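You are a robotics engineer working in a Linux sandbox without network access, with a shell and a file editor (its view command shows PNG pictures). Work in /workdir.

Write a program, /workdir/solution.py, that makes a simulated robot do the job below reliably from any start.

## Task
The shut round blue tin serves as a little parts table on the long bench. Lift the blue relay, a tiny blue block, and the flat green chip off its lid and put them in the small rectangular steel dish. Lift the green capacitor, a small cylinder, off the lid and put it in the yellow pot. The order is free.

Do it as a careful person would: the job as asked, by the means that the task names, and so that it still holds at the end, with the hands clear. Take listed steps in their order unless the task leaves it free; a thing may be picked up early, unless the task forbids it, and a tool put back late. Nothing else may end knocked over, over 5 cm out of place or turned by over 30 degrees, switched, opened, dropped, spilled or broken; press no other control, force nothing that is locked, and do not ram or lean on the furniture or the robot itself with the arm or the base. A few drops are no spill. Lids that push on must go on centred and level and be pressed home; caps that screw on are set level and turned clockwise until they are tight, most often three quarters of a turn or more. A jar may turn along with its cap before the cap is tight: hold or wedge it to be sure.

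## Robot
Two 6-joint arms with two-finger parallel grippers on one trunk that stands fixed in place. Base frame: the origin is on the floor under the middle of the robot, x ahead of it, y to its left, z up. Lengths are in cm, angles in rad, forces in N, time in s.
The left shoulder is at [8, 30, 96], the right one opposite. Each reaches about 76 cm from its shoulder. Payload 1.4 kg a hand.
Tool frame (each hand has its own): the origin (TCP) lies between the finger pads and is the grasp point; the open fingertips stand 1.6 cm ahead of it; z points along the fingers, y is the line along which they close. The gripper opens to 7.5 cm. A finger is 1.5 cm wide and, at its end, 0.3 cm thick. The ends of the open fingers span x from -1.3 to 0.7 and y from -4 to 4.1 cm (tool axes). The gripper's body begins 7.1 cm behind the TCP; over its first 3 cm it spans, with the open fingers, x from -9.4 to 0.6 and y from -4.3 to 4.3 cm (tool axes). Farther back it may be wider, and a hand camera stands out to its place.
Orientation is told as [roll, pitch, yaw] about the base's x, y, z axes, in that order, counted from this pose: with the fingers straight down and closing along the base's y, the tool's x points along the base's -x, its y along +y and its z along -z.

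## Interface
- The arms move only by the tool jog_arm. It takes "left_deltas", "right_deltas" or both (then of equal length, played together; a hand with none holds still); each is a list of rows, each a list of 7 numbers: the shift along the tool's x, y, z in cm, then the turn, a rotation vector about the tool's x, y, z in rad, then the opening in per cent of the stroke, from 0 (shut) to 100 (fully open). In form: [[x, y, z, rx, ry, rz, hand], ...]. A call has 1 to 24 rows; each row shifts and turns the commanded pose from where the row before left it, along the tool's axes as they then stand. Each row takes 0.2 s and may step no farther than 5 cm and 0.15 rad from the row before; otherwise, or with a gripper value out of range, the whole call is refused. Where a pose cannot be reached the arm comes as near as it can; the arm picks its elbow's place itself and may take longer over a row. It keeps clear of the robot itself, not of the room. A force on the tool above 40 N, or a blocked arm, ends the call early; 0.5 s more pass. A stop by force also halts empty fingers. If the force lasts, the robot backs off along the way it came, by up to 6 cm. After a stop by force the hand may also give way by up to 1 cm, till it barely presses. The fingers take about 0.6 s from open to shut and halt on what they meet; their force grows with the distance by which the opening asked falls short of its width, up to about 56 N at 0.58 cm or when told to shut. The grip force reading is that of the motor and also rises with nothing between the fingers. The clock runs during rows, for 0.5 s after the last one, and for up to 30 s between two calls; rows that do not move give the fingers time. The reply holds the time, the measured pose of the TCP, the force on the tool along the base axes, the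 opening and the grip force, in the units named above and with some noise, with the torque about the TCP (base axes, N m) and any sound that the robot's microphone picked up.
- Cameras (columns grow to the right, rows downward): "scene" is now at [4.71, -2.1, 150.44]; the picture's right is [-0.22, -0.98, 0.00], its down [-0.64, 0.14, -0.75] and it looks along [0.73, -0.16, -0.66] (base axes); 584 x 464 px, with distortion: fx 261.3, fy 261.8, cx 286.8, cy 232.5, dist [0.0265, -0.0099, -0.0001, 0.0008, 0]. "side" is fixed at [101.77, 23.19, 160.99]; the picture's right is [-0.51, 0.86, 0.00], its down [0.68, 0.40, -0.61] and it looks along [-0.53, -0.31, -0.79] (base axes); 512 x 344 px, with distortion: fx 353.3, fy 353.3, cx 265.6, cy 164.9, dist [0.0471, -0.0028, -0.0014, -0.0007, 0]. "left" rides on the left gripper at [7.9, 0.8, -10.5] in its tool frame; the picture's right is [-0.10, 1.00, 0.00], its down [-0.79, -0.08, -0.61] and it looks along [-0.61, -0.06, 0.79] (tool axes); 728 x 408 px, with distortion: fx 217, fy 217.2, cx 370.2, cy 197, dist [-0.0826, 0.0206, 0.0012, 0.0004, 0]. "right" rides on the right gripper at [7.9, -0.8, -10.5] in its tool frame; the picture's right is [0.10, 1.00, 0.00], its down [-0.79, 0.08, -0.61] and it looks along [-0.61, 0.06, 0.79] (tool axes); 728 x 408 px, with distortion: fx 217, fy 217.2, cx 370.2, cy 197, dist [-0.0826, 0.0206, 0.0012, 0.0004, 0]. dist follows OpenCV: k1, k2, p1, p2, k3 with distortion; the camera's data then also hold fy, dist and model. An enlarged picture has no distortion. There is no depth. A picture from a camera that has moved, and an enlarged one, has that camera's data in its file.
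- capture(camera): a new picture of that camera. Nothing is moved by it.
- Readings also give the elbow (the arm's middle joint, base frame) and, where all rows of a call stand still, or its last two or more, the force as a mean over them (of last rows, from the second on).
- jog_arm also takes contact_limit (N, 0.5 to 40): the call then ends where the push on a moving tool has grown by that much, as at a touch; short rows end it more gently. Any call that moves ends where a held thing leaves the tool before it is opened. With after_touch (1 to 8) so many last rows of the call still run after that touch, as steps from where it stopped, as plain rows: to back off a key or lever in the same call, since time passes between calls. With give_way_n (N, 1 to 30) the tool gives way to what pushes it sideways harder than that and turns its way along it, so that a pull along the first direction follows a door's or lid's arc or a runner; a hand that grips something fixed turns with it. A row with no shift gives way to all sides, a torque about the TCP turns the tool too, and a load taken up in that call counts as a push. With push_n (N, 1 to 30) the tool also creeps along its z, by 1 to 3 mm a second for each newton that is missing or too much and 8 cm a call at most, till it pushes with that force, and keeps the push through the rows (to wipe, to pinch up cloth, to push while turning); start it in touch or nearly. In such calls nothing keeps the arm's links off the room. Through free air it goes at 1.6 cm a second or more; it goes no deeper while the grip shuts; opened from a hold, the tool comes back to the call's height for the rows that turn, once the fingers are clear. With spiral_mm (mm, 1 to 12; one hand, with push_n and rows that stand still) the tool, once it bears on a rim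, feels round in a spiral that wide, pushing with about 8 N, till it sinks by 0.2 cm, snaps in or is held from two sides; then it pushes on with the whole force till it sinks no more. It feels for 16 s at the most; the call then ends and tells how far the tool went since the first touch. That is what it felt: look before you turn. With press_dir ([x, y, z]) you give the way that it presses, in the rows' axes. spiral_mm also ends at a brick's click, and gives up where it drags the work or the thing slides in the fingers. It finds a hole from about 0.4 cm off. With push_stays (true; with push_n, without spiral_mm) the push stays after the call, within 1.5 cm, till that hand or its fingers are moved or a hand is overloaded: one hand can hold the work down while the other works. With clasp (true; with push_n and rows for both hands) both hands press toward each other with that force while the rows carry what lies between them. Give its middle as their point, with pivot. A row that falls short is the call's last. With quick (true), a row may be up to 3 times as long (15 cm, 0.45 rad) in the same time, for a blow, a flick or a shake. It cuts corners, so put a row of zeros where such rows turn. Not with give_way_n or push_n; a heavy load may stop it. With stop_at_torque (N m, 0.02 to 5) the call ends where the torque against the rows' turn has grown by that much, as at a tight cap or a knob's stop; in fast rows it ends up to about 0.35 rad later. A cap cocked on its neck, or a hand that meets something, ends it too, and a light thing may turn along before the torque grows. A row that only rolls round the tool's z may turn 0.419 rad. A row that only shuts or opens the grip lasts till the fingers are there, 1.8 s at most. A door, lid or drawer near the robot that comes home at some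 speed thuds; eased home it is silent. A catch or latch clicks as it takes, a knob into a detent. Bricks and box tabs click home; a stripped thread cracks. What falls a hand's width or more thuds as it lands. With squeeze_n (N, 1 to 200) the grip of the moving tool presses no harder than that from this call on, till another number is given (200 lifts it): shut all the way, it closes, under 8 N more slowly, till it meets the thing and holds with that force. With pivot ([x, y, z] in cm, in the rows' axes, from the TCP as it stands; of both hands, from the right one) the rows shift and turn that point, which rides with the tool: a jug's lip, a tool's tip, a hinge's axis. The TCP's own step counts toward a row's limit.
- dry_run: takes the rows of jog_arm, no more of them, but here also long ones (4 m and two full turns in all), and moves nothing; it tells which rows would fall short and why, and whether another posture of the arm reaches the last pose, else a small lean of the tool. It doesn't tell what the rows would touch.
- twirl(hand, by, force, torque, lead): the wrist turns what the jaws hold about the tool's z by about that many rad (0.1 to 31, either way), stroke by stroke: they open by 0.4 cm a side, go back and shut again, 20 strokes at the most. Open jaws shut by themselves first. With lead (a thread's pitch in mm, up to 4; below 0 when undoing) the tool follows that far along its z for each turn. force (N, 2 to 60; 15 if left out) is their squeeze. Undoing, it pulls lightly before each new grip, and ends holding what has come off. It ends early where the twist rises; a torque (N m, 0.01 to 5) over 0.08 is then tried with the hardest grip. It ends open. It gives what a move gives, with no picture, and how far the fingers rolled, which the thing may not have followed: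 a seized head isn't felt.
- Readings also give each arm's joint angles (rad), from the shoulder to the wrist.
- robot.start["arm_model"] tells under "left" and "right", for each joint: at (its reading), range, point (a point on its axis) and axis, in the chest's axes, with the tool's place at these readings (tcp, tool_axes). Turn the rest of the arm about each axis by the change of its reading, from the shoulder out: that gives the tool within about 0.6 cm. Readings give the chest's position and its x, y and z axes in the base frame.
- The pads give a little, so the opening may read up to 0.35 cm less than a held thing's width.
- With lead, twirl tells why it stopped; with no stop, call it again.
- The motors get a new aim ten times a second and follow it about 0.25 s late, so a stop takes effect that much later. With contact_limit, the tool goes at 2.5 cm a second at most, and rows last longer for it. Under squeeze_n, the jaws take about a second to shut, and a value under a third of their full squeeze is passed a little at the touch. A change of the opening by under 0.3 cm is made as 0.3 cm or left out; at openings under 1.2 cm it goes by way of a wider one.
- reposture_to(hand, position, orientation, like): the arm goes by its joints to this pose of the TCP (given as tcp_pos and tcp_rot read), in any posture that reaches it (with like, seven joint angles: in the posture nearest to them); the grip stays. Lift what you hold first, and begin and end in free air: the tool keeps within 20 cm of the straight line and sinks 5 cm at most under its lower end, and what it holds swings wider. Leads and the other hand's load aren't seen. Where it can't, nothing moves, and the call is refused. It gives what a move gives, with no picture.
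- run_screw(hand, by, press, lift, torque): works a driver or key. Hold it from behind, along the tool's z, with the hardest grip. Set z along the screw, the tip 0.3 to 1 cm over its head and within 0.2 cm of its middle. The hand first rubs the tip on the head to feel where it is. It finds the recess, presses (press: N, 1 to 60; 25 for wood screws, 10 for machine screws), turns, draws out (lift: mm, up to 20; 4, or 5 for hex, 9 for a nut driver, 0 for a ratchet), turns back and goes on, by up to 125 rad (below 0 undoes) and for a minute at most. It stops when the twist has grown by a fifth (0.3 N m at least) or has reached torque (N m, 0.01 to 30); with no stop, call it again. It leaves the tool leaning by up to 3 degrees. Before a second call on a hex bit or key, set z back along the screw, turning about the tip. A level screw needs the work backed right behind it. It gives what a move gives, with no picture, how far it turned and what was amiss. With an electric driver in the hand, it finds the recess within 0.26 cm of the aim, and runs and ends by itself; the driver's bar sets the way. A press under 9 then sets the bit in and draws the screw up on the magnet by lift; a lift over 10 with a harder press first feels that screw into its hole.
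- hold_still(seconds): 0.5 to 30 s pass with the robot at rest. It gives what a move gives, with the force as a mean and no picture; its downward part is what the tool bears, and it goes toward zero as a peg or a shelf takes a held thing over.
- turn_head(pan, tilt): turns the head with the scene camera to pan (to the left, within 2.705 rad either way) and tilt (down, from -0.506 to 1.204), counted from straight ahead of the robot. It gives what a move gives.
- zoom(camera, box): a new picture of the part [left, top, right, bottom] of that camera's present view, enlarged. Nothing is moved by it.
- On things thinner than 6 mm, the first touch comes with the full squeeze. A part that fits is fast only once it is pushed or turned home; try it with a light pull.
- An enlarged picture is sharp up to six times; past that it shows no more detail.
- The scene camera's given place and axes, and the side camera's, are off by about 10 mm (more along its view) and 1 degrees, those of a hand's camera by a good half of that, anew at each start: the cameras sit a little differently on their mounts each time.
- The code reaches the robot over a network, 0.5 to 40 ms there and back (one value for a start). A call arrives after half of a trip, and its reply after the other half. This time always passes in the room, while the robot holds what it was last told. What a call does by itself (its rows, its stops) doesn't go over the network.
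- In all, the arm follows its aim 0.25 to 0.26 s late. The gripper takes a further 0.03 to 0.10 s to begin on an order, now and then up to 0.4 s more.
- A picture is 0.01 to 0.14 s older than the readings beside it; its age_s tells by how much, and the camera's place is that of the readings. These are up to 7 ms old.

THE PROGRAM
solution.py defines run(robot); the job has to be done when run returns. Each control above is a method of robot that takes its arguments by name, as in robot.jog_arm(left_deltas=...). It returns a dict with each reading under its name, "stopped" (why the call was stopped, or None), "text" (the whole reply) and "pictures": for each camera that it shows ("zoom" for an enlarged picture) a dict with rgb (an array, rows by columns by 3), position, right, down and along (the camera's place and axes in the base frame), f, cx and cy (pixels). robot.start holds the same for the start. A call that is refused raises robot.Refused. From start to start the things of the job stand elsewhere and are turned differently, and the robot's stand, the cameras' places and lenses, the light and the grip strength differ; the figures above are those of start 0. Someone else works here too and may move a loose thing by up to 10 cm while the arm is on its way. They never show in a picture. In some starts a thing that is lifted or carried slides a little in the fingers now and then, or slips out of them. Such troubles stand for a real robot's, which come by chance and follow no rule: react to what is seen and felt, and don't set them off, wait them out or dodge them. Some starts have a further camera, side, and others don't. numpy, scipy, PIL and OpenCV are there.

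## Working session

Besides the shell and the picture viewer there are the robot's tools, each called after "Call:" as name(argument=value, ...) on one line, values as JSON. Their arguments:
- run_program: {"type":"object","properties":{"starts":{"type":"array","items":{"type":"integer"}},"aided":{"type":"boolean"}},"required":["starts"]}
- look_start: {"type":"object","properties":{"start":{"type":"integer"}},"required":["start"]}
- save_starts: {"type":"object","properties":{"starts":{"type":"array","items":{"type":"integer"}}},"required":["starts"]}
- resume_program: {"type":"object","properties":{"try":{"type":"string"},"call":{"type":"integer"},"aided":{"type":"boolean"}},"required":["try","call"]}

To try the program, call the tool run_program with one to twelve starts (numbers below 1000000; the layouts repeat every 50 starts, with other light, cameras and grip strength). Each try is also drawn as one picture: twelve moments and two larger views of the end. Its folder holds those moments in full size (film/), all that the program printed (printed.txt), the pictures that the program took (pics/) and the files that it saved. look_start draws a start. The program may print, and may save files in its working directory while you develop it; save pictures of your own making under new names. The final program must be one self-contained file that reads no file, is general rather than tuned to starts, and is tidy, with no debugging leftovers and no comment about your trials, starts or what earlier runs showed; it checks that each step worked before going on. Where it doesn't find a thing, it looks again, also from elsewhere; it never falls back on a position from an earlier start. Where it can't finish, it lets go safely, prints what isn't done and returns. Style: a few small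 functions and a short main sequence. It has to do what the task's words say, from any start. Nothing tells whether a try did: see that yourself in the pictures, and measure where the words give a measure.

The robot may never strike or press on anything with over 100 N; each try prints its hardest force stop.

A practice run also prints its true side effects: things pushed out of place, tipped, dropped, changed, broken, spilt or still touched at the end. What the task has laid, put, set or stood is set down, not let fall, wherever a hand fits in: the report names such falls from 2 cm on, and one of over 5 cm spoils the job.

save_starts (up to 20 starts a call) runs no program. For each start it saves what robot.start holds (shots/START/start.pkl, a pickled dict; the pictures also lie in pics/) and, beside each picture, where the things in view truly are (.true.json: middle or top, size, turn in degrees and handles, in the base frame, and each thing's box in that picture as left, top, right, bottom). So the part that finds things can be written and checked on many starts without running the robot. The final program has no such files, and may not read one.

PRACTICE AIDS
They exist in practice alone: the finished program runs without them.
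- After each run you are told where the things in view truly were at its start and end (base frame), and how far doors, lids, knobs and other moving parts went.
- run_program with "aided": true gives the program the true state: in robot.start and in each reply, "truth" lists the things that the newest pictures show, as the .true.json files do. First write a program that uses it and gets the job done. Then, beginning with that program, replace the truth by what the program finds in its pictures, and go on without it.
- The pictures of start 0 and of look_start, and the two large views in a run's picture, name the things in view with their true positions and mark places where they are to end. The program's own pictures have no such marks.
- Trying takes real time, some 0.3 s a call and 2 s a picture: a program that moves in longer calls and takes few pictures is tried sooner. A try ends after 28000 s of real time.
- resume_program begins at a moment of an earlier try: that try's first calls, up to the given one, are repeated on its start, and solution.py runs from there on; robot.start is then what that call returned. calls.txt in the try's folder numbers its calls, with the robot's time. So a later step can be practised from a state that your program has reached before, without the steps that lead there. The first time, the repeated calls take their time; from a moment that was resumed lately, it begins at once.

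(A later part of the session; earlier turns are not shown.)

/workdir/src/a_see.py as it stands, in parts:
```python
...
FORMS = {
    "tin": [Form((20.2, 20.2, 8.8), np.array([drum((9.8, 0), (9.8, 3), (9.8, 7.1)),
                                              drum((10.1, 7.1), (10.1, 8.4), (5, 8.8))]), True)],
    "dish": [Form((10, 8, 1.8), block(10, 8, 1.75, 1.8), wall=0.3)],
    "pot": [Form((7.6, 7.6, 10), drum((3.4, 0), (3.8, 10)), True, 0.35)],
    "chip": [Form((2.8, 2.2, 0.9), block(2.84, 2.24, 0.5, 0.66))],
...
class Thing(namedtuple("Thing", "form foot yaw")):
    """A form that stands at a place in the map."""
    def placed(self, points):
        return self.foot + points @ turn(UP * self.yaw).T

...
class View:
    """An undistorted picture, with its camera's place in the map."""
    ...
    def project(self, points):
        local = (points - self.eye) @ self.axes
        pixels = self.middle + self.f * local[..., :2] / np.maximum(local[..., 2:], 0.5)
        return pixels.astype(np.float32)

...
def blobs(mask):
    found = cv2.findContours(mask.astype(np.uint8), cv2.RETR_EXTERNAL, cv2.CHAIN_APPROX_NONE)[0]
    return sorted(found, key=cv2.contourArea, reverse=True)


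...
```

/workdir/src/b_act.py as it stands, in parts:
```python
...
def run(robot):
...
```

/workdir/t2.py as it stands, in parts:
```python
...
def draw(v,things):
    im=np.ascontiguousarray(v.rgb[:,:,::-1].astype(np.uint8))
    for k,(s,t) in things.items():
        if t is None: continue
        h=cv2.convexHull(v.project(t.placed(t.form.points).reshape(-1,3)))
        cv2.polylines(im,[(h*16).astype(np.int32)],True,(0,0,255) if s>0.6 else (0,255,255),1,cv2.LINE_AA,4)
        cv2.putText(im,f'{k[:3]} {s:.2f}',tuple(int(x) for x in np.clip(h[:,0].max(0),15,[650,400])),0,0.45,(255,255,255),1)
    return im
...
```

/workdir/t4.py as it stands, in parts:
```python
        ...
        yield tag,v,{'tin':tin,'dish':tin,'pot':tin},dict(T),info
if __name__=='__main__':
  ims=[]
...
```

Call:
run_program(starts=[0,11], aided=true)

```text
start 0: the program ran to its end; ended at 515 s after 417 calls; force stops 0; side effects: none; picture: runs/009_start0/film.png
truly, at the start (base frame, cm): bulged capacitor middle [50.9, -3.9, 88.2], turned 180.0 degrees; yellow pot middle [67.0, -23.4, 83.0], turned -103.0 degrees; relay middle [48.7, 4.0, 87.8], turned -180.0 degrees; screw dish middle [67.1, 19.5, 78.9], turned -65.0 degrees; memory chip middle [55.0, 7.8, 87.3], turned -180.0 degrees; lid middle [55.0, 1.0, 86.8], turned -180.0 degrees; biscuit tin middle [55.0, 1.0, 82.2], turned -180.0 degrees; power board middle [74.0, -48.0, 81.3], turned -87.0 degrees; timing board middle [63.0, -66.0, 80.6], turned -85.0 degrees
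truly, at the end (base frame, cm): bulged capacitor middle [67.5, -23.5, 79.8], turned -148.0 degrees; yellow pot middle [67.7, -23.4, 83.0], turned -101.0 degrees; relay middle [48.8, 6.0, 87.7], turned 180.0 degrees; screw dish middle [67.1, 19.5, 78.9], turned -65.0 degrees; memory chip middle [49.0, 0.8, 87.3], turned -180.0 degrees; lid middle [55.3, 0.9, 86.8], turned 179.0 degrees
[48.28  6.27 85.64] dz -0.09 yaw 1 h 1.95 [ dis 0.97 pot 0.92 chi 0.59 rel 0.70 cap 0.53 | chi 0.95 rel 0.91 ]
      plan [48.08  6.27 85.64] head 1 tilt 22 open 3.5 room 1.00 slack 5.9 (0.0s)
   #384 look relay tip [47.84  5.68 89.92] lag [ 0.03 -0.4   0.74] shift [-1.27  0.23 -0.81] tw [0.58 0.56] gap 3.52 foot [47.99  6.12 85.51] dz -0.21 yaw 176 h 2.7 [ dis 0.96 pot 0.93 chi 0.66 rel 0.72 cap 0.48 | chi 0.95 rel 0.66 ]
      plan [47.94  6.13 85.51] head -4 tilt 22 open 3.5 room 1.00 slack 6.1 (0.0s)
   #387 look relay tip [47.83  6.31 88.8 ] lag [-0.11 -0.24 -0.15] shift [-1.24  0.26 -0.83] tw [0.5  0.65] gap 3.52 foot [48.23  6.16 85.73] dz -0.00 yaw -1 h 1.95 [ dis 0.97 pot 0.82 chi 0.59 rel 0.73 cap 0.40 | chi 0.94 rel 0.47 ]
relay: the relay is not where it was
#395 SURVEY tin [54.32  1.13 77.12] 0 h8.8; dish [65.57 19.54 77.09] 114 h1.8; pot [ 66.43 -22.93  77.11] -0 h10; chip [48.    0.97 85.93] 0 h0.9; relay [47.78  6.16 85.7 ] -2 h2.7; capacitor [ 70.64 -40.63  77.15] 3 h1.5 [ dis 0.98 pot 0.97 | chi 0.91 rel 0.61 cap 0.47 | rel 0.76 | rel 0.71 | rel 0.35 cap 0.60 ]
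 home_in right capacitor
      plan [ 70.68 -40.63  77.15] head 3 tilt 50 open 3.5 room 0.86 slack 4.7 (0.0s)
   #398 look capacitor tip [ 67.29 -40.72  94.58] lag [-0.39  0.08  0.46] shift [-0.28 -0.04 -0.91] tw [0.69 2.19] gap 3.46 foot [ 70.64 -40.63  77.15] dz 0.03 yaw 3 h 1.5 [ dis 0.53 pot 0.89 | cap 0.51 ]
capacitor: the capacitor is not where it was
#406 SURVEY tin [54.31  1.14 77.13] 0 h8.8; dish [65.56 19.55 77.1 ] 114 h1.8; pot [ 66.44 -22.93  77.11] -0 h10; chip [48.    0.97 85.93] 0 h0.9; relay [47.77  6.16 85.7 ] -2 h2.7; capacitor [ 70.64 -40.63  77.16] 3 h1.5 [ dis 0.98 pot 0.97 | chi 0.91 rel 0.62 cap 0.47 | rel 0.77 | rel 0.72 | rel 0.35 cap 0.60 ]
 home_in right capacitor
      plan [ 70.68 -40.63  77.16] head 3 tilt 50 open 3.5 room 0.86 slack 4.7 (0.0s)
   #409 look capacitor tip [ 67.35 -40.74  94.67] lag [-0.33  0.06  0.55] shift [-0.28 -0.04 -0.91] tw [0.69 2.19] gap 3.46 foot [ 70.64 -40.63  77.16] dz 0.03 yaw 3 h 1.5 [ dis 0.54 pot 0.89 | cap 0.52 ]
capacitor: the capacitor is not where it was
#417 SURVEY tin [54.31  1.14 77.13] 0 h8.8; dish [65.55 19.54 77.11] 115 h1.8; pot [ 66.43 -22.94  77.12] -0 h10; chip [48.    0.97 85.94] 0 h0.9; relay [47.77  6.15 85.71] -2 h2.7; capacitor [ 70.63 -40.63  77.16] 3 h1.5 [ dis 0.98 pot 0.97 | chi 0.91 rel 0.63 cap 0.46 | rel 0.79 | rel 0.73 | rel 0.35 cap 0.60 ]
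Not done: chip, relay, capacitor
cpu 132 s, calls 417

start 11: the program ran to its end; ended at 487 s after 371 calls; force stops 0; side effects: bulged cap on the floor; picture: runs/009_start11/film.png
truly, at the start (base frame, cm): bulged capacitor middle [50.9, -8.9, 88.2], turned 180.0 degrees; yellow pot middle [66.3, -20.5, 83.0], turned -159.0 degrees; relay middle [48.7, -1.0, 87.8], turned -180.0 degrees; screw dish middle [53.4, 12.8, 78.9], turned -22.0 degrees; memory chip middle [55.0, 2.8, 87.3], turned -180.0 degrees; lid middle [55.0, -4.0, 86.8], turned -180.0 degrees; biscuit tin middle [55.0, -4.0, 82.2], turned -180.0 degrees; power board middle [74.0, -53.0, 81.3], turned -87.0 degrees
truly, at the end (base frame, cm): bulged capacitor middle [63.5, 10.2, 0.8], turned -153.0 degrees; yellow pot middle [66.3, -20.5, 83.0], turned -159.0 degrees; relay middle [48.3, -1.8, 87.7], turned 178.0 degrees; screw dish middle [53.4, 12.8, 78.9], turned -22.0 degrees; memory chip middle [52.5, 1.6, 87.3], turned -175.0 degrees; lid middle [55.6, -4.3, 86.8], turned -179.0 degrees; biscuit tin middle [55.6, -4.3, 82.2], turned -179.0 degrees
 ]
      plan [50.43 -6.89 89.2 ] head -10 tilt 22 open 3.5 room 1.00 slack 6.2 (0.1s)
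      touch: tip-plan [0.37 0.21 0.21] lag [-0.08  0.37  0.85] F [-0.7, 0.4, 3.5]
      touch: tip-plan [0.4  0.2  0.17] lag [-0.05  0.36  1.31] F [4.1, 3.0, 6.5]
   #353 look capacitor tip [50.86 -6.86 89.42] lag [-0.05  0.36  1.31] shift [0.02 0.24 2.19] tw [-4.44  2.16] gap 3.49 foot [50.41 -6.9  89.27] dz 0.09 yaw -0 h 2.8 [ dis 0.55 pot 0.46 chi 0.65 rel 0.80 cap 0.92 | chi 0.80 rel 0.92 cap 0.94 ]
      TRUTH bulged capacitor [50.0, -7.7, 88.2] -> [49.7, -7.0, 88.2] yaw -162.0 tilt 5 [2.6, 1.5, 2.8]
   #354 grip 0.00 -> gap 1.25 force 13.8 tip [51.15 -6.38 89.49]
 home_in right pot
      plan [ 65.52 -21.98  89.  ] head -10 tilt 42 open 2.0 room 1.16 slack 5.7 (0.2s)
      TRUTH bulged capacitor [49.7, -7.0, 88.2] -> [60.5, -21.4, 93.2] yaw -162.0 tilt 22 [2.6, 1.5, 2.8]
   #357 look pot tip [ 61.75 -21.62  94.01] lag [-0.24  0.23 -0.42] shift [-0.55 -0.15  1.15] tw [-5.13  2.98] gap 1.25 foot [ 66.32 -21.    79.73] dz -0.74 yaw 0 h 10 [ dis 0.61 pot 0.83 | pot 0.75 ]
      plan [ 67.1  -21.15  88.4 ] head -10 tilt 46 open 2.0 room 1.11 slack 5.3 (0.1s)
      TRUTH bulged capacitor [60.5, -21.4, 93.2] -> [65.6, -20.6, 90.9] yaw -165.0 tilt 29 [2.6, 1.5, 2.8]
   #360 look pot tip [ 66.98 -20.9   92.05] lag [-0.13  0.25  0.82] shift [-0.55 -0.15  1.15] tw [-5.13  2.98] gap 1.17 foot [ 66.32 -21.    79.73] dz -0.74 yaw 0 h 10 [ dis 0.47 rel 0.58 |  ]
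capacitor: the pot is not where it was
 home_in right tin
      plan [50.83 -9.34 89.52] head 0 tilt 26 open 2.0 room 2.24 slack 8.4 (0.2s)
      TRUTH bulged capacitor [65.6, -20.6, 90.9] -> [53.9, -7.5, 2.6] yaw -42.0 tilt 104 [2.6, 1.5, 2.8]
   !! call 361 jog_arm stopped in row 12 (right hand): the held thing left the tool; the commanded pose is now the measured one []
capacitor: stopped in row 12 (right hand): the held thing left the tool; the commanded pose is now the measured one
      TRUTH bulged capacitor [53.9, -7.5, 2.6] -> [63.5, 10.2, 0.8] yaw -153.0 tilt 90 [2.6, 1.5, 2.8]
#371 SURVEY tin [56.4  -4.39 80.47] 0 h8.8; dish [53.91 12.68 80.51] 159 h1.8; pot [ 67.25 -20.62  80.51] 0 h10; chip [52.93  1.54 89.23] 6 h0.9; relay [48.73 -1.8  89.04] 3 h2.7; capacitor [53.37  1.37 89.16] 95 h1.5 [ dis 0.99 pot 0.89 | chi 0.85 rel 0.82 cap 0.43 | chi 0.85 rel 0.83 cap 0.42 | chi 0.88 rel 0.36 cap 0.68 |  | chi 0.85 rel 0.80 cap 0.43 | chi 0.74 rel 0.36 cap 0.81 ]
Not done: chip, relay, capacitor
cpu 137 s, calls 371
```

```bash
cd /workdir; head -60 runs/009_start0/printed.txt | cut -c1-260
```

```text
calibrated left [ 0.85  0.19 -0.49] calls 4
calibrated right [-0.56  0.31  1.29] calls 4
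#14 SURVEY tin [53.96  1.24 77.14] 0 h8.8; dish [65.55 19.53 77.11] 114 h1.8; pot [ 65.73 -22.91  77.14] -0 h10; chip [53.88  8.   85.83] 0 h0.9; capacitor [50.08 -3.61 85.79] 0 h2.8; relay [48.03  4.25 85.76] 2 h1.95 [ dis 0.98 pot 0.96 | chi 0.93 rel 0.72 ca
 home_in left chip
      plan [53.5   8.   85.83] head 0 tilt 30 open 4.2 room 1.00 slack 6.5 (0.0s)
   #17 look chip tip [49.22  8.49 93.64] lag [-0.1   0.14  0.24] shift [-1.18  0.38 -0.75] tw [0.55 0.71] gap 4.20 foot [54.02  8.08 85.88] dz 0.06 yaw 0 h 0.9 [ dis 0.98 pot 0.94 chi 0.62 rel 0.62 cap 0.85 | chi 0.95 rel 0.88 ]
      plan [53.64  8.08 85.88] head 0 tilt 30 open 4.2 room 1.00 slack 5.4 (0.0s)
   #20 look chip tip [53.31  7.71 88.61] lag [-0.05 -0.2   0.44] shift [-1.46  0.21 -0.86] tw [0.47 0.67] gap 4.20 foot [53.95  8.07 85.88] dz 0.06 yaw 0 h 0.9 [ dis 0.98 pot 0.72 chi 0.59 rel 0.64 cap 0.76 | chi 0.94 rel 0.92 cap 0.45 ]
      plan [53.58  8.07 85.88] head 0 tilt 30 open 4.2 room 1.00 slack 5.2 (0.0s)
   #23 look chip tip [53.53  8.14 88.3 ] lag [-0.09 -0.12  0.47] shift [-1.47  0.2  -0.87] tw [0.51 0.61] gap 4.20 foot [53.92  8.07 85.84] dz 0.02 yaw 0 h 0.9 [ dis 0.97 pot 0.66 chi 0.62 rel 0.64 cap 0.74 | chi 0.94 rel 0.91 cap 0.49 ]
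      plan [53.54  8.07 85.84] head 0 tilt 30 open 4.2 room 1.00 slack 5.2 (0.0s)
      touch: tip-plan [ 0.22 -0.02  0.26] lag [ 0.13 -0.14  1.23] F [2.3, -1.0, 3.3]
      touch: tip-plan [ 0.24 -0.03  0.19] lag [ 0.15 -0.15  1.66] F [2.1, -0.6, 8.9]
   #27 look chip tip [53.77  8.1  86.1 ] lag [ 0.15 -0.15  1.66] shift [-1.48  0.26 -0.81] tw [0.38 0.37] gap 4.19 foot [54.2  -9.44 85.86] dz 8.72 yaw 127 h 0.9 [ dis 0.97 pot 0.58 chi 0.70 rel 0.72 cap 0.59 | chi 0.68 rel 0.40 cap 0.43 ]
 home_in left chip
      plan [53.95 -9.23 85.86] head -41 tilt 46 open 4.8 room 1.04 slack 4.0 (0.0s)
   #30 look chip tip [51.96 -6.63 94.05] lag [0.1  0.18 0.32] shift [-1.31  0.7  -1.22] tw [0.94 0.36] gap 4.79 foot [51.27 -4.68 85.83] dz -0.01 yaw 135 h 0.9 [ dis 0.44 pot 0.88 chi 0.45 rel 0.30 cap 0.95 | chi 0.61 cap 0.89 ]
      plan [51.02 -4.43 85.83] head -45 tilt 38 open 4.2 room 1.00 slack 5.3 (0.0s)
   #33 look chip tip [50.88 -4.75 89.24] lag [-0.07 -0.17  0.86] shift [-1.38  0.55 -1.07] tw [0.97 0.37] gap 4.19 foot [54.2   8.11 85.74] dz -0.08 yaw -0 h 0.9 [ dis 0.45 pot 0.67 chi 0.94 rel 0.59 cap 0.58 | chi 0.95 rel 0.38 cap 0.55 ]
      plan [53.84  8.11 85.74] head -0 tilt 34 open 4.2 room 1.00 slack 6.6 (0.0s)
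   #36 look chip tip [53.52  7.54 88.42] lag [-0.18 -0.28  0.09] shift [-1.53  0.25 -0.88] tw [0.49 0.6 ] gap 4.19 foot [53.99  8.09 85.83] dz 0.01 yaw 0 h 0.9 [ dis 0.98 pot 0.67 chi 0.63 rel 0.57 cap 0.75 | chi 0.95 rel 0.92 cap 0.53 ]
      plan [53.63  8.09 85.83] head 0 tilt 34 open 4.2 room 1.00 slack 6.8 (0.0s)
   #39 look chip tip [53.51  8.02 87.75] lag [-0.31 -0.3  -0.34] shift [-1.52  0.21 -0.92] tw [0.42 0.61] gap 4.19 foot [54.   -8.95 85.47] dz 8.33 yaw 128 h 0.9 [ dis 0.98 pot 0.63 chi 0.62 rel 0.60 cap 0.74 | chi 0.67 rel 0.44 cap 0.71 ]
      plan [53.75 -8.74 85.47] head -40 tilt 46 open 4.8 room 1.04 slack 4.6 (0.0s)
   #42 look chip tip [54.23 -8.13 88.68] lag [0.26 0.16 1.13] shift [-1.3   0.66 -1.25] tw [0.92 0.43] gap 4.79 foot [53.41 -6.94 85.91] dz 0.19 yaw 140 h 0.9 [ dis 0.48 pot 0.51 chi 0.58 cap 0.75 | chi 0.52 cap 0.75 ]
chip: the chip is not where it was
#48 SURVEY tin [53.97  1.22 77.15] 0 h8.8; dish [65.54 19.54 77.11] 114 h1.8; pot [ 65.73 -22.9   77.15] -0 h10; chip [53.91  7.99 85.83] 0 h0.9; capacitor [50.07 -3.64 85.79] 0 h2.8; relay [47.7   4.32 85.81] 9 h2.7 [ dis 0.97 pot 0.96 | chi 0.91 rel 0.74 cap
 home_in left relay
      plan [47.74  4.33 85.81] head 9 tilt 26 open 3.5 room 1.00 slack 5.6 (0.0s)
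   #51 look relay tip [44.92  3.71 94.82] lag [0.   0.15 0.34] shift [-1.16  0.35 -0.92] tw [0.41 0.13] gap 3.59 foot [48.04  4.35 85.77] dz -0.07 yaw 2 h 1.95 [ dis 0.91 pot 0.93 rel 0.56 | chi 0.94 rel 0.86 cap 0.80 ]
      plan [47.91  4.35 85.77] head 2 tilt 26 open 3.5 room 1.00 slack 6.2 (0.0s)
   #54 look relay tip [47.77  4.15 90.1 ] lag [ 0.03 -0.07  0.84] shift [-1.32  0.22 -0.88] tw [0.47 0.28] gap 3.59 foot [48.07  4.34 85.81] dz -0.03 yaw 3 h 1.95 [ dis 0.87 pot 0.91 chi 0.73 rel 0.67 cap 0.82 | chi 0.93 rel 0.88 cap 0.85 ]
      plan [47.93  4.33 85.81] head 3 tilt 26 open 3.5 room 1.00 slack 6.1 (0.0s)
      touch: tip-plan [ 0.03 -0.12  0.2 ] lag [ 0.06 -0.19  1.54] F [2.8, -2.1, 6.5]
      touch: tip-plan [ 0.08 -0.1   0.16] lag [ 0.1  -0.17  2.  ] F [1.4, -2.4, 9.0]
   #58 look relay tip [47.88  4.29 86.1 ] lag [ 0.1  -0.17  2.  ] shift [-1.44  0.27 -0.75] tw [0.43 0.28] gap 3.58 foot [48.07  4.33 85.86] dz 0.02 yaw 4 h 1.95 [ dis 0.76 pot 0.81 chi 0.44 rel 0.73 cap 0.87 | chi 0.65 rel 0.81 cap 0.88 ]
      TRUTH relay [48.7, 4.0, 87.8] -> [48.8, 3.5, 87.8] yaw -178.0 tilt 4 [3.3, 1.6, 2.0]
   #59 grip 0.00 -> gap 1.56 force 15.3 tip [48.16  3.79 86.14]
 home_in left dish
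      plan [63.8  19.89 78.01] head 10 tilt 46 open 2.4 room 1.01 slack 7.5 (0.1s)
      TRUTH relay [48.8, 3.5, 87.8] -> [61.1, 18.7, 93.7] yaw -170.0 tilt 21 [3.3, 1.6, 2.0]
   #62 look dish tip [60.61 19.07 92.18] lag [-0.15 -0.16  0.09] shift [-1.52  0.13 -0.81] tw [0.46 0.46] gap 1.56 foot [66.02 19.92 77.04] dz -0.11 yaw 114 h 1.8 [ dis 0.99 chi 0.88 rel 0.48 cap 0.52 | dis 0.95 ]
      plan [65.46 21.42 78.02] head 20 tilt 50 open 2.4 room 1.11 slack 6.6 (0.1s)
      TRUTH relay [61.1, 18.7, 93.7] -> [66.0, 20.5, 82.7] yaw -161.0 tilt 26 [3.3, 1.6, 2.0]
   #65 look dish tip [65.6  21.06 81.27] lag [ 0.14 -0.35  0.93] shift [-1.52  0.13 -0.81] tw [0.46 0.46] gap 1.56 foot [71.85 22.92 76.47] dz -0.68 yaw -13 h 1.8 [ dis 0.59 rel 0.76 | dis 0.60 ]
      plan [70.39 23.29 77.45] head 0 tilt 50 open 2.4 room 0.99 slack 3.8 (0.1s)
      TRUTH relay [66.0, 20.5, 82.7] -> [71.0, 22.9, 82.2] yaw -180.0 tilt 26 [3.3, 1.6, 2.0]
   #68 look dish tip [70.55 23.18 80.78] lag [ 0.16 -0.11  1.02] shift [-1.52  0.13 -0.81] tw [0.46 0.46] gap 1.56 foot [71.85 22.92 76.47] dz -0.68 yaw -13 h 1.8 [ dis 0.46 | dis 0.42 ]
relay: the dish is not where it was
 home_in left tin
      plan [47.79  6.22 86.22] head 0 tilt 26 open 2.4 room 2.27 slack 7.2 (0.2s)
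      TRUTH relay [71.0, 22.9, 82.2] -> [45.7, 6.1, 93.1] yaw 180.0 tilt 1 [3.3, 1.6, 2.0]
   #70 look tin tip [45.14  6.32 91.41] lag [ 0.01 -0.13 -0.65] shift [-1.19  0.36 -0.9 ] tw [0.65 0.47] gap 1.56 foot [53.97  1.22 77.15] dz -9.16 yaw 0 h 8.8 [ dis 0.96 pot 0.92 rel 0.38 cap 0.80 ]
      plan [47.74  6.22 86.33] head 0 tilt 22 open 2.4 room 2.38 slack 5.8 (0.2s)
      TRUTH relay [45.7, 6.1, 93.1] -> [48.2, 5.7, 90.8] yaw 180.0 tilt 2 [3.3, 1.6, 2.0]
   #72 look tin tip [47.59  5.96 89.04] lag [-0.02 -0.12  0.58] shift [-1.33  0.22 -0.77] tw [0.65 0.53] gap 1.56 foot [53.97  1.22 77.15] dz -9.16 yaw 0 h 8.8 [ dis 0.97 pot 0.86 chi 0.61 rel 0.34 cap 0.89 ]
      plan [47.74  6.22 86.33] head 0 tilt 22 open 2.4 room 2.38 slack 5.8 (0.2s)
      TRUTH relay [48.2, 5.7, 90.8] -> [48.6, 5.8, 87.9] yaw 180.0 tilt 2 [3.3, 1.6, 2.0]
      touch: tip-plan [ 0.19 -0.15 -0.2 ] lag [ 0.17 -0.27  0.89] F [0.1, -2.3, 3.0]
      touch: tip-plan [ 0.2  -0.16 -0.23] lag [ 0.18 -0.28  1.36] F [4.3, -3.7, 6.7]
```

View /workdir/runs/009_start0/film.png

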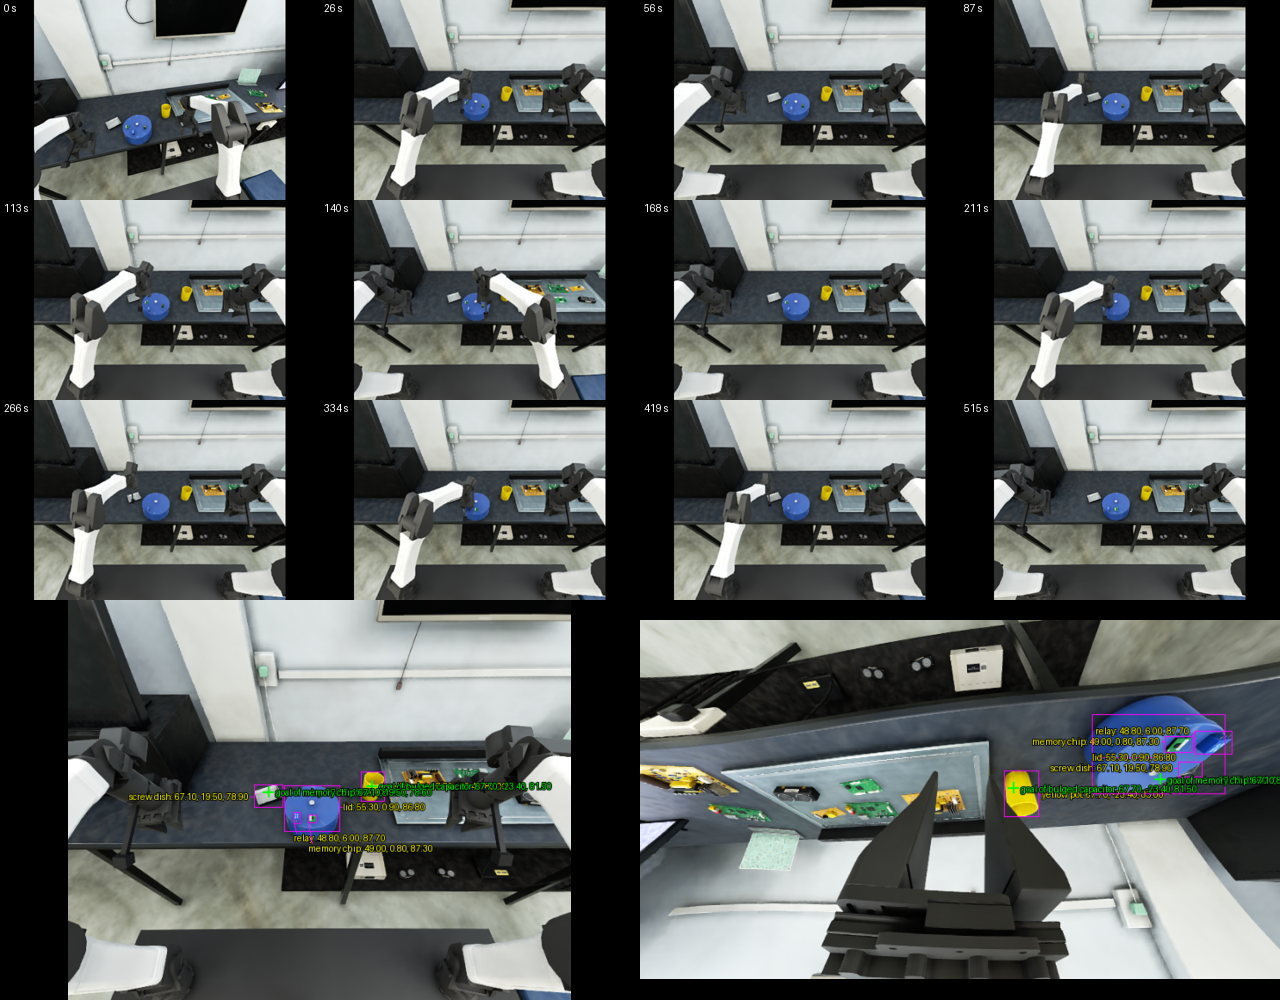

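```bash
cd /workdir; cat > vw.py <<'EOF'
import sys,pickle,time,glob
exec(open('/workdir/src/a_see.py').read()+open('/workdir/src/b_act.py').read())
np.set_printoptions(precision=2,suppress=True,linewidth=200)
TN={'tin':'biscuit tin','dish':'screw dish','pot':'yellow pot','chip':'memory chip','relay':'relay','capacitor':'bulged capacitor'}
ALL=[f for fs in FORMS.values() for f in fs]
def de(t): return None if t is None else Thing(ALL[t[0]],t[1],t[2])
def load(run):
    out=[]
    for l in pickle.load(open(f'/workdir/runs/{run}/views.pkl','rb')):
        out.append(l)
    return out
def mkview(l):
    rgb=cv2.imdecode(l['jpg'],1)[:,:,::-1]
    v=View(dict(rgb=rgb,position=l['eye'],right=l['axes'][:,0],down=l['axes'][:,1],along=l['axes'][:,2],f=l['f'],cx=l['middle'][0],cy=l['middle'][1]))
    v.hidden=np.unpackbits(l['hidden'])[:rgb.shape[0]*rgb.shape[1]].reshape(rgb.shape[:2]);v.doubt=l['doubt'];v.raw=rgb
    return v,{k:de(t) for k,t in l['scene'].items()}
def draw(v,things,label=''):
    im=np.ascontiguousarray(v.raw[:,:,::-1])
    cv2.drawContours(im,blobs(v.hidden),-1,(255,0,255),1)
    for k,(s,t) in things.items():
        if t is None or s<0.35: continue
        h=cv2.convexHull(v.project(t.placed(t.form.points).reshape(-1,3)))
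        cv2.polylines(im,[(h.clip(-3000,3000)*16).astype(np.int32)],True,(0,0,255) if s>0.6 else (0,255,255),1,cv2.LINE_AA,4)
        cv2.putText(im,f'{k[:3]} {s:.2f}',tuple(int(x) for x in np.clip(h[:,0].max(0)+[0,10*len(k)%25],15,[650,400])),0,0.55,(255,255,255),2)
    cv2.putText(im,label,(5,20),0,0.7,(0,0,255),2)
    return im
def sheet(ims,n,out,k=1):
    H=max(i.shape[0] for i in ims);W=max(i.shape[1] for i in ims)
    ims=[cv2.copyMakeBorder(i,0,H-i.shape[0],0,W-i.shape[1],0) for i in ims]
    while len(ims)%n: ims.append(ims[0]*0)
    cv2.imwrite(out,cv2.resize(np.vstack([np.hstack(ims[i:i+n]) for i in range(0,len(ims),n)]),None,fx=k,fy=k,interpolation=cv2.INTER_AREA))
if __name__=='__main__':
    ims=[]
    for a in sys.argv[1:]:
        if 'start' in a: L=load(a);run=a;continue
        for l in L:
            if l['n']==int(a):
                v,sc=mkview(l);ims.append(draw(v,{k:(s,de(t)) for k,(s,t) in l['fits'].items()},run.split('start')[1]+' #'+a))
    sheet(ims,3 if len(ims)>4 else 2,'/workdir/v/a.png',0.8 if len(ims)>4 else 1)
EOF
python vw.py 009_start0 14 26 27 64 65 417 009_start11 352 353 356 357 359 360; grep -n "grip" runs/009_start*/printed.txt | cut -c1-150
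```

```text
runs/009_start0/printed.txt:38:   #59 grip 0.00 -> gap 1.56 force 15.3 tip [48.16  3.79 86.14]
runs/009_start0/printed.txt:61:   #75 grip 2.36 -> gap 2.36 force 0.1 tip [47.89  6.03 86.16]
runs/009_start0/printed.txt:89:   #113 grip 0.00 -> gap 1.46 force 15.0 tip [50.76 -3.21 85.78]
runs/009_start0/printed.txt:101:   #121 grip 2.26 -> gap 2.25 force 0.1 tip [ 67.16 -24.08  86.27]
runs/009_start0/printed.txt:115:   #147 grip 0.00 -> gap 1.56 force 16.4 tip [48.08  5.49 86.12]
runs/009_start0/printed.txt:140:   #163 grip 2.36 -> gap 2.35 force 0.1 tip [47.97  6.28 86.14]
runs/009_start0/printed.txt:156:   #207 grip 0.00 -> gap 2.13 force 14.0 tip [54.12  7.51 86.09]
runs/009_start0/printed.txt:179:   #223 grip 2.93 -> gap 2.93 force 0.0 tip [47.67  1.1  86.28]
runs/009_start0/printed.txt:197:   #269 grip 0.00 -> gap 1.56 force 15.4 tip [48.24  5.91 86.11]
runs/009_start0/printed.txt:220:   #284 grip 2.36 -> gap 2.36 force 0.1 tip [48.18  6.27 86.12]
runs/009_start0/printed.txt:235:   #328 grip 0.00 -> gap 2.12 force 14.0 tip [47.66  1.08 86.02]
runs/009_start0/printed.txt:258:   #344 grip 2.92 -> gap 2.92 force 0.1 tip [47.82  1.17 86.06]
runs/009_start11/printed.txt:82:   #117 grip 0.00 -> gap 1.46 force 13.4 tip [51.77 -7.66 89.39]
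runs/009_start11/printed.txt:108:   #135 grip 2.26 -> gap 2.26 force 0.0 tip [50.29 -6.47 89.28]
runs/009_start11/printed.txt:155:   #202 grip 0.00 -> gap 1.47 force 13.9 tip [50.16 -6.08 89.37]
runs/009_start11/printed.txt:178:   #218 grip 2.27 -> gap 2.26 force 0.2 tip [50.25 -9.21 89.26]
runs/009_start11/printed.txt:190:   #234 grip 0.00 -> gap 1.57 force 14.8 tip [50.51 -1.79 89.39]
runs/009_start11/printed.txt:204:   #241 grip 2.37 -> gap 2.35 force 0.1 tip [49.81 -1.54 89.42]
runs/009_start11/printed.txt:235:   #287 grip 0.00 -> gap 1.50 force 14.1 tip [50.3  -8.74 89.23]
runs/009_start11/printed.txt:261:   #305 grip 2.30 -> gap 2.29 force 0.1 tip [50.5  -6.6  89.34]
runs/009_start11/printed.txt:297:   #354 grip 0.00 -> gap 1.25 force 13.8 tip [51.15 -6.38 89.49]
```

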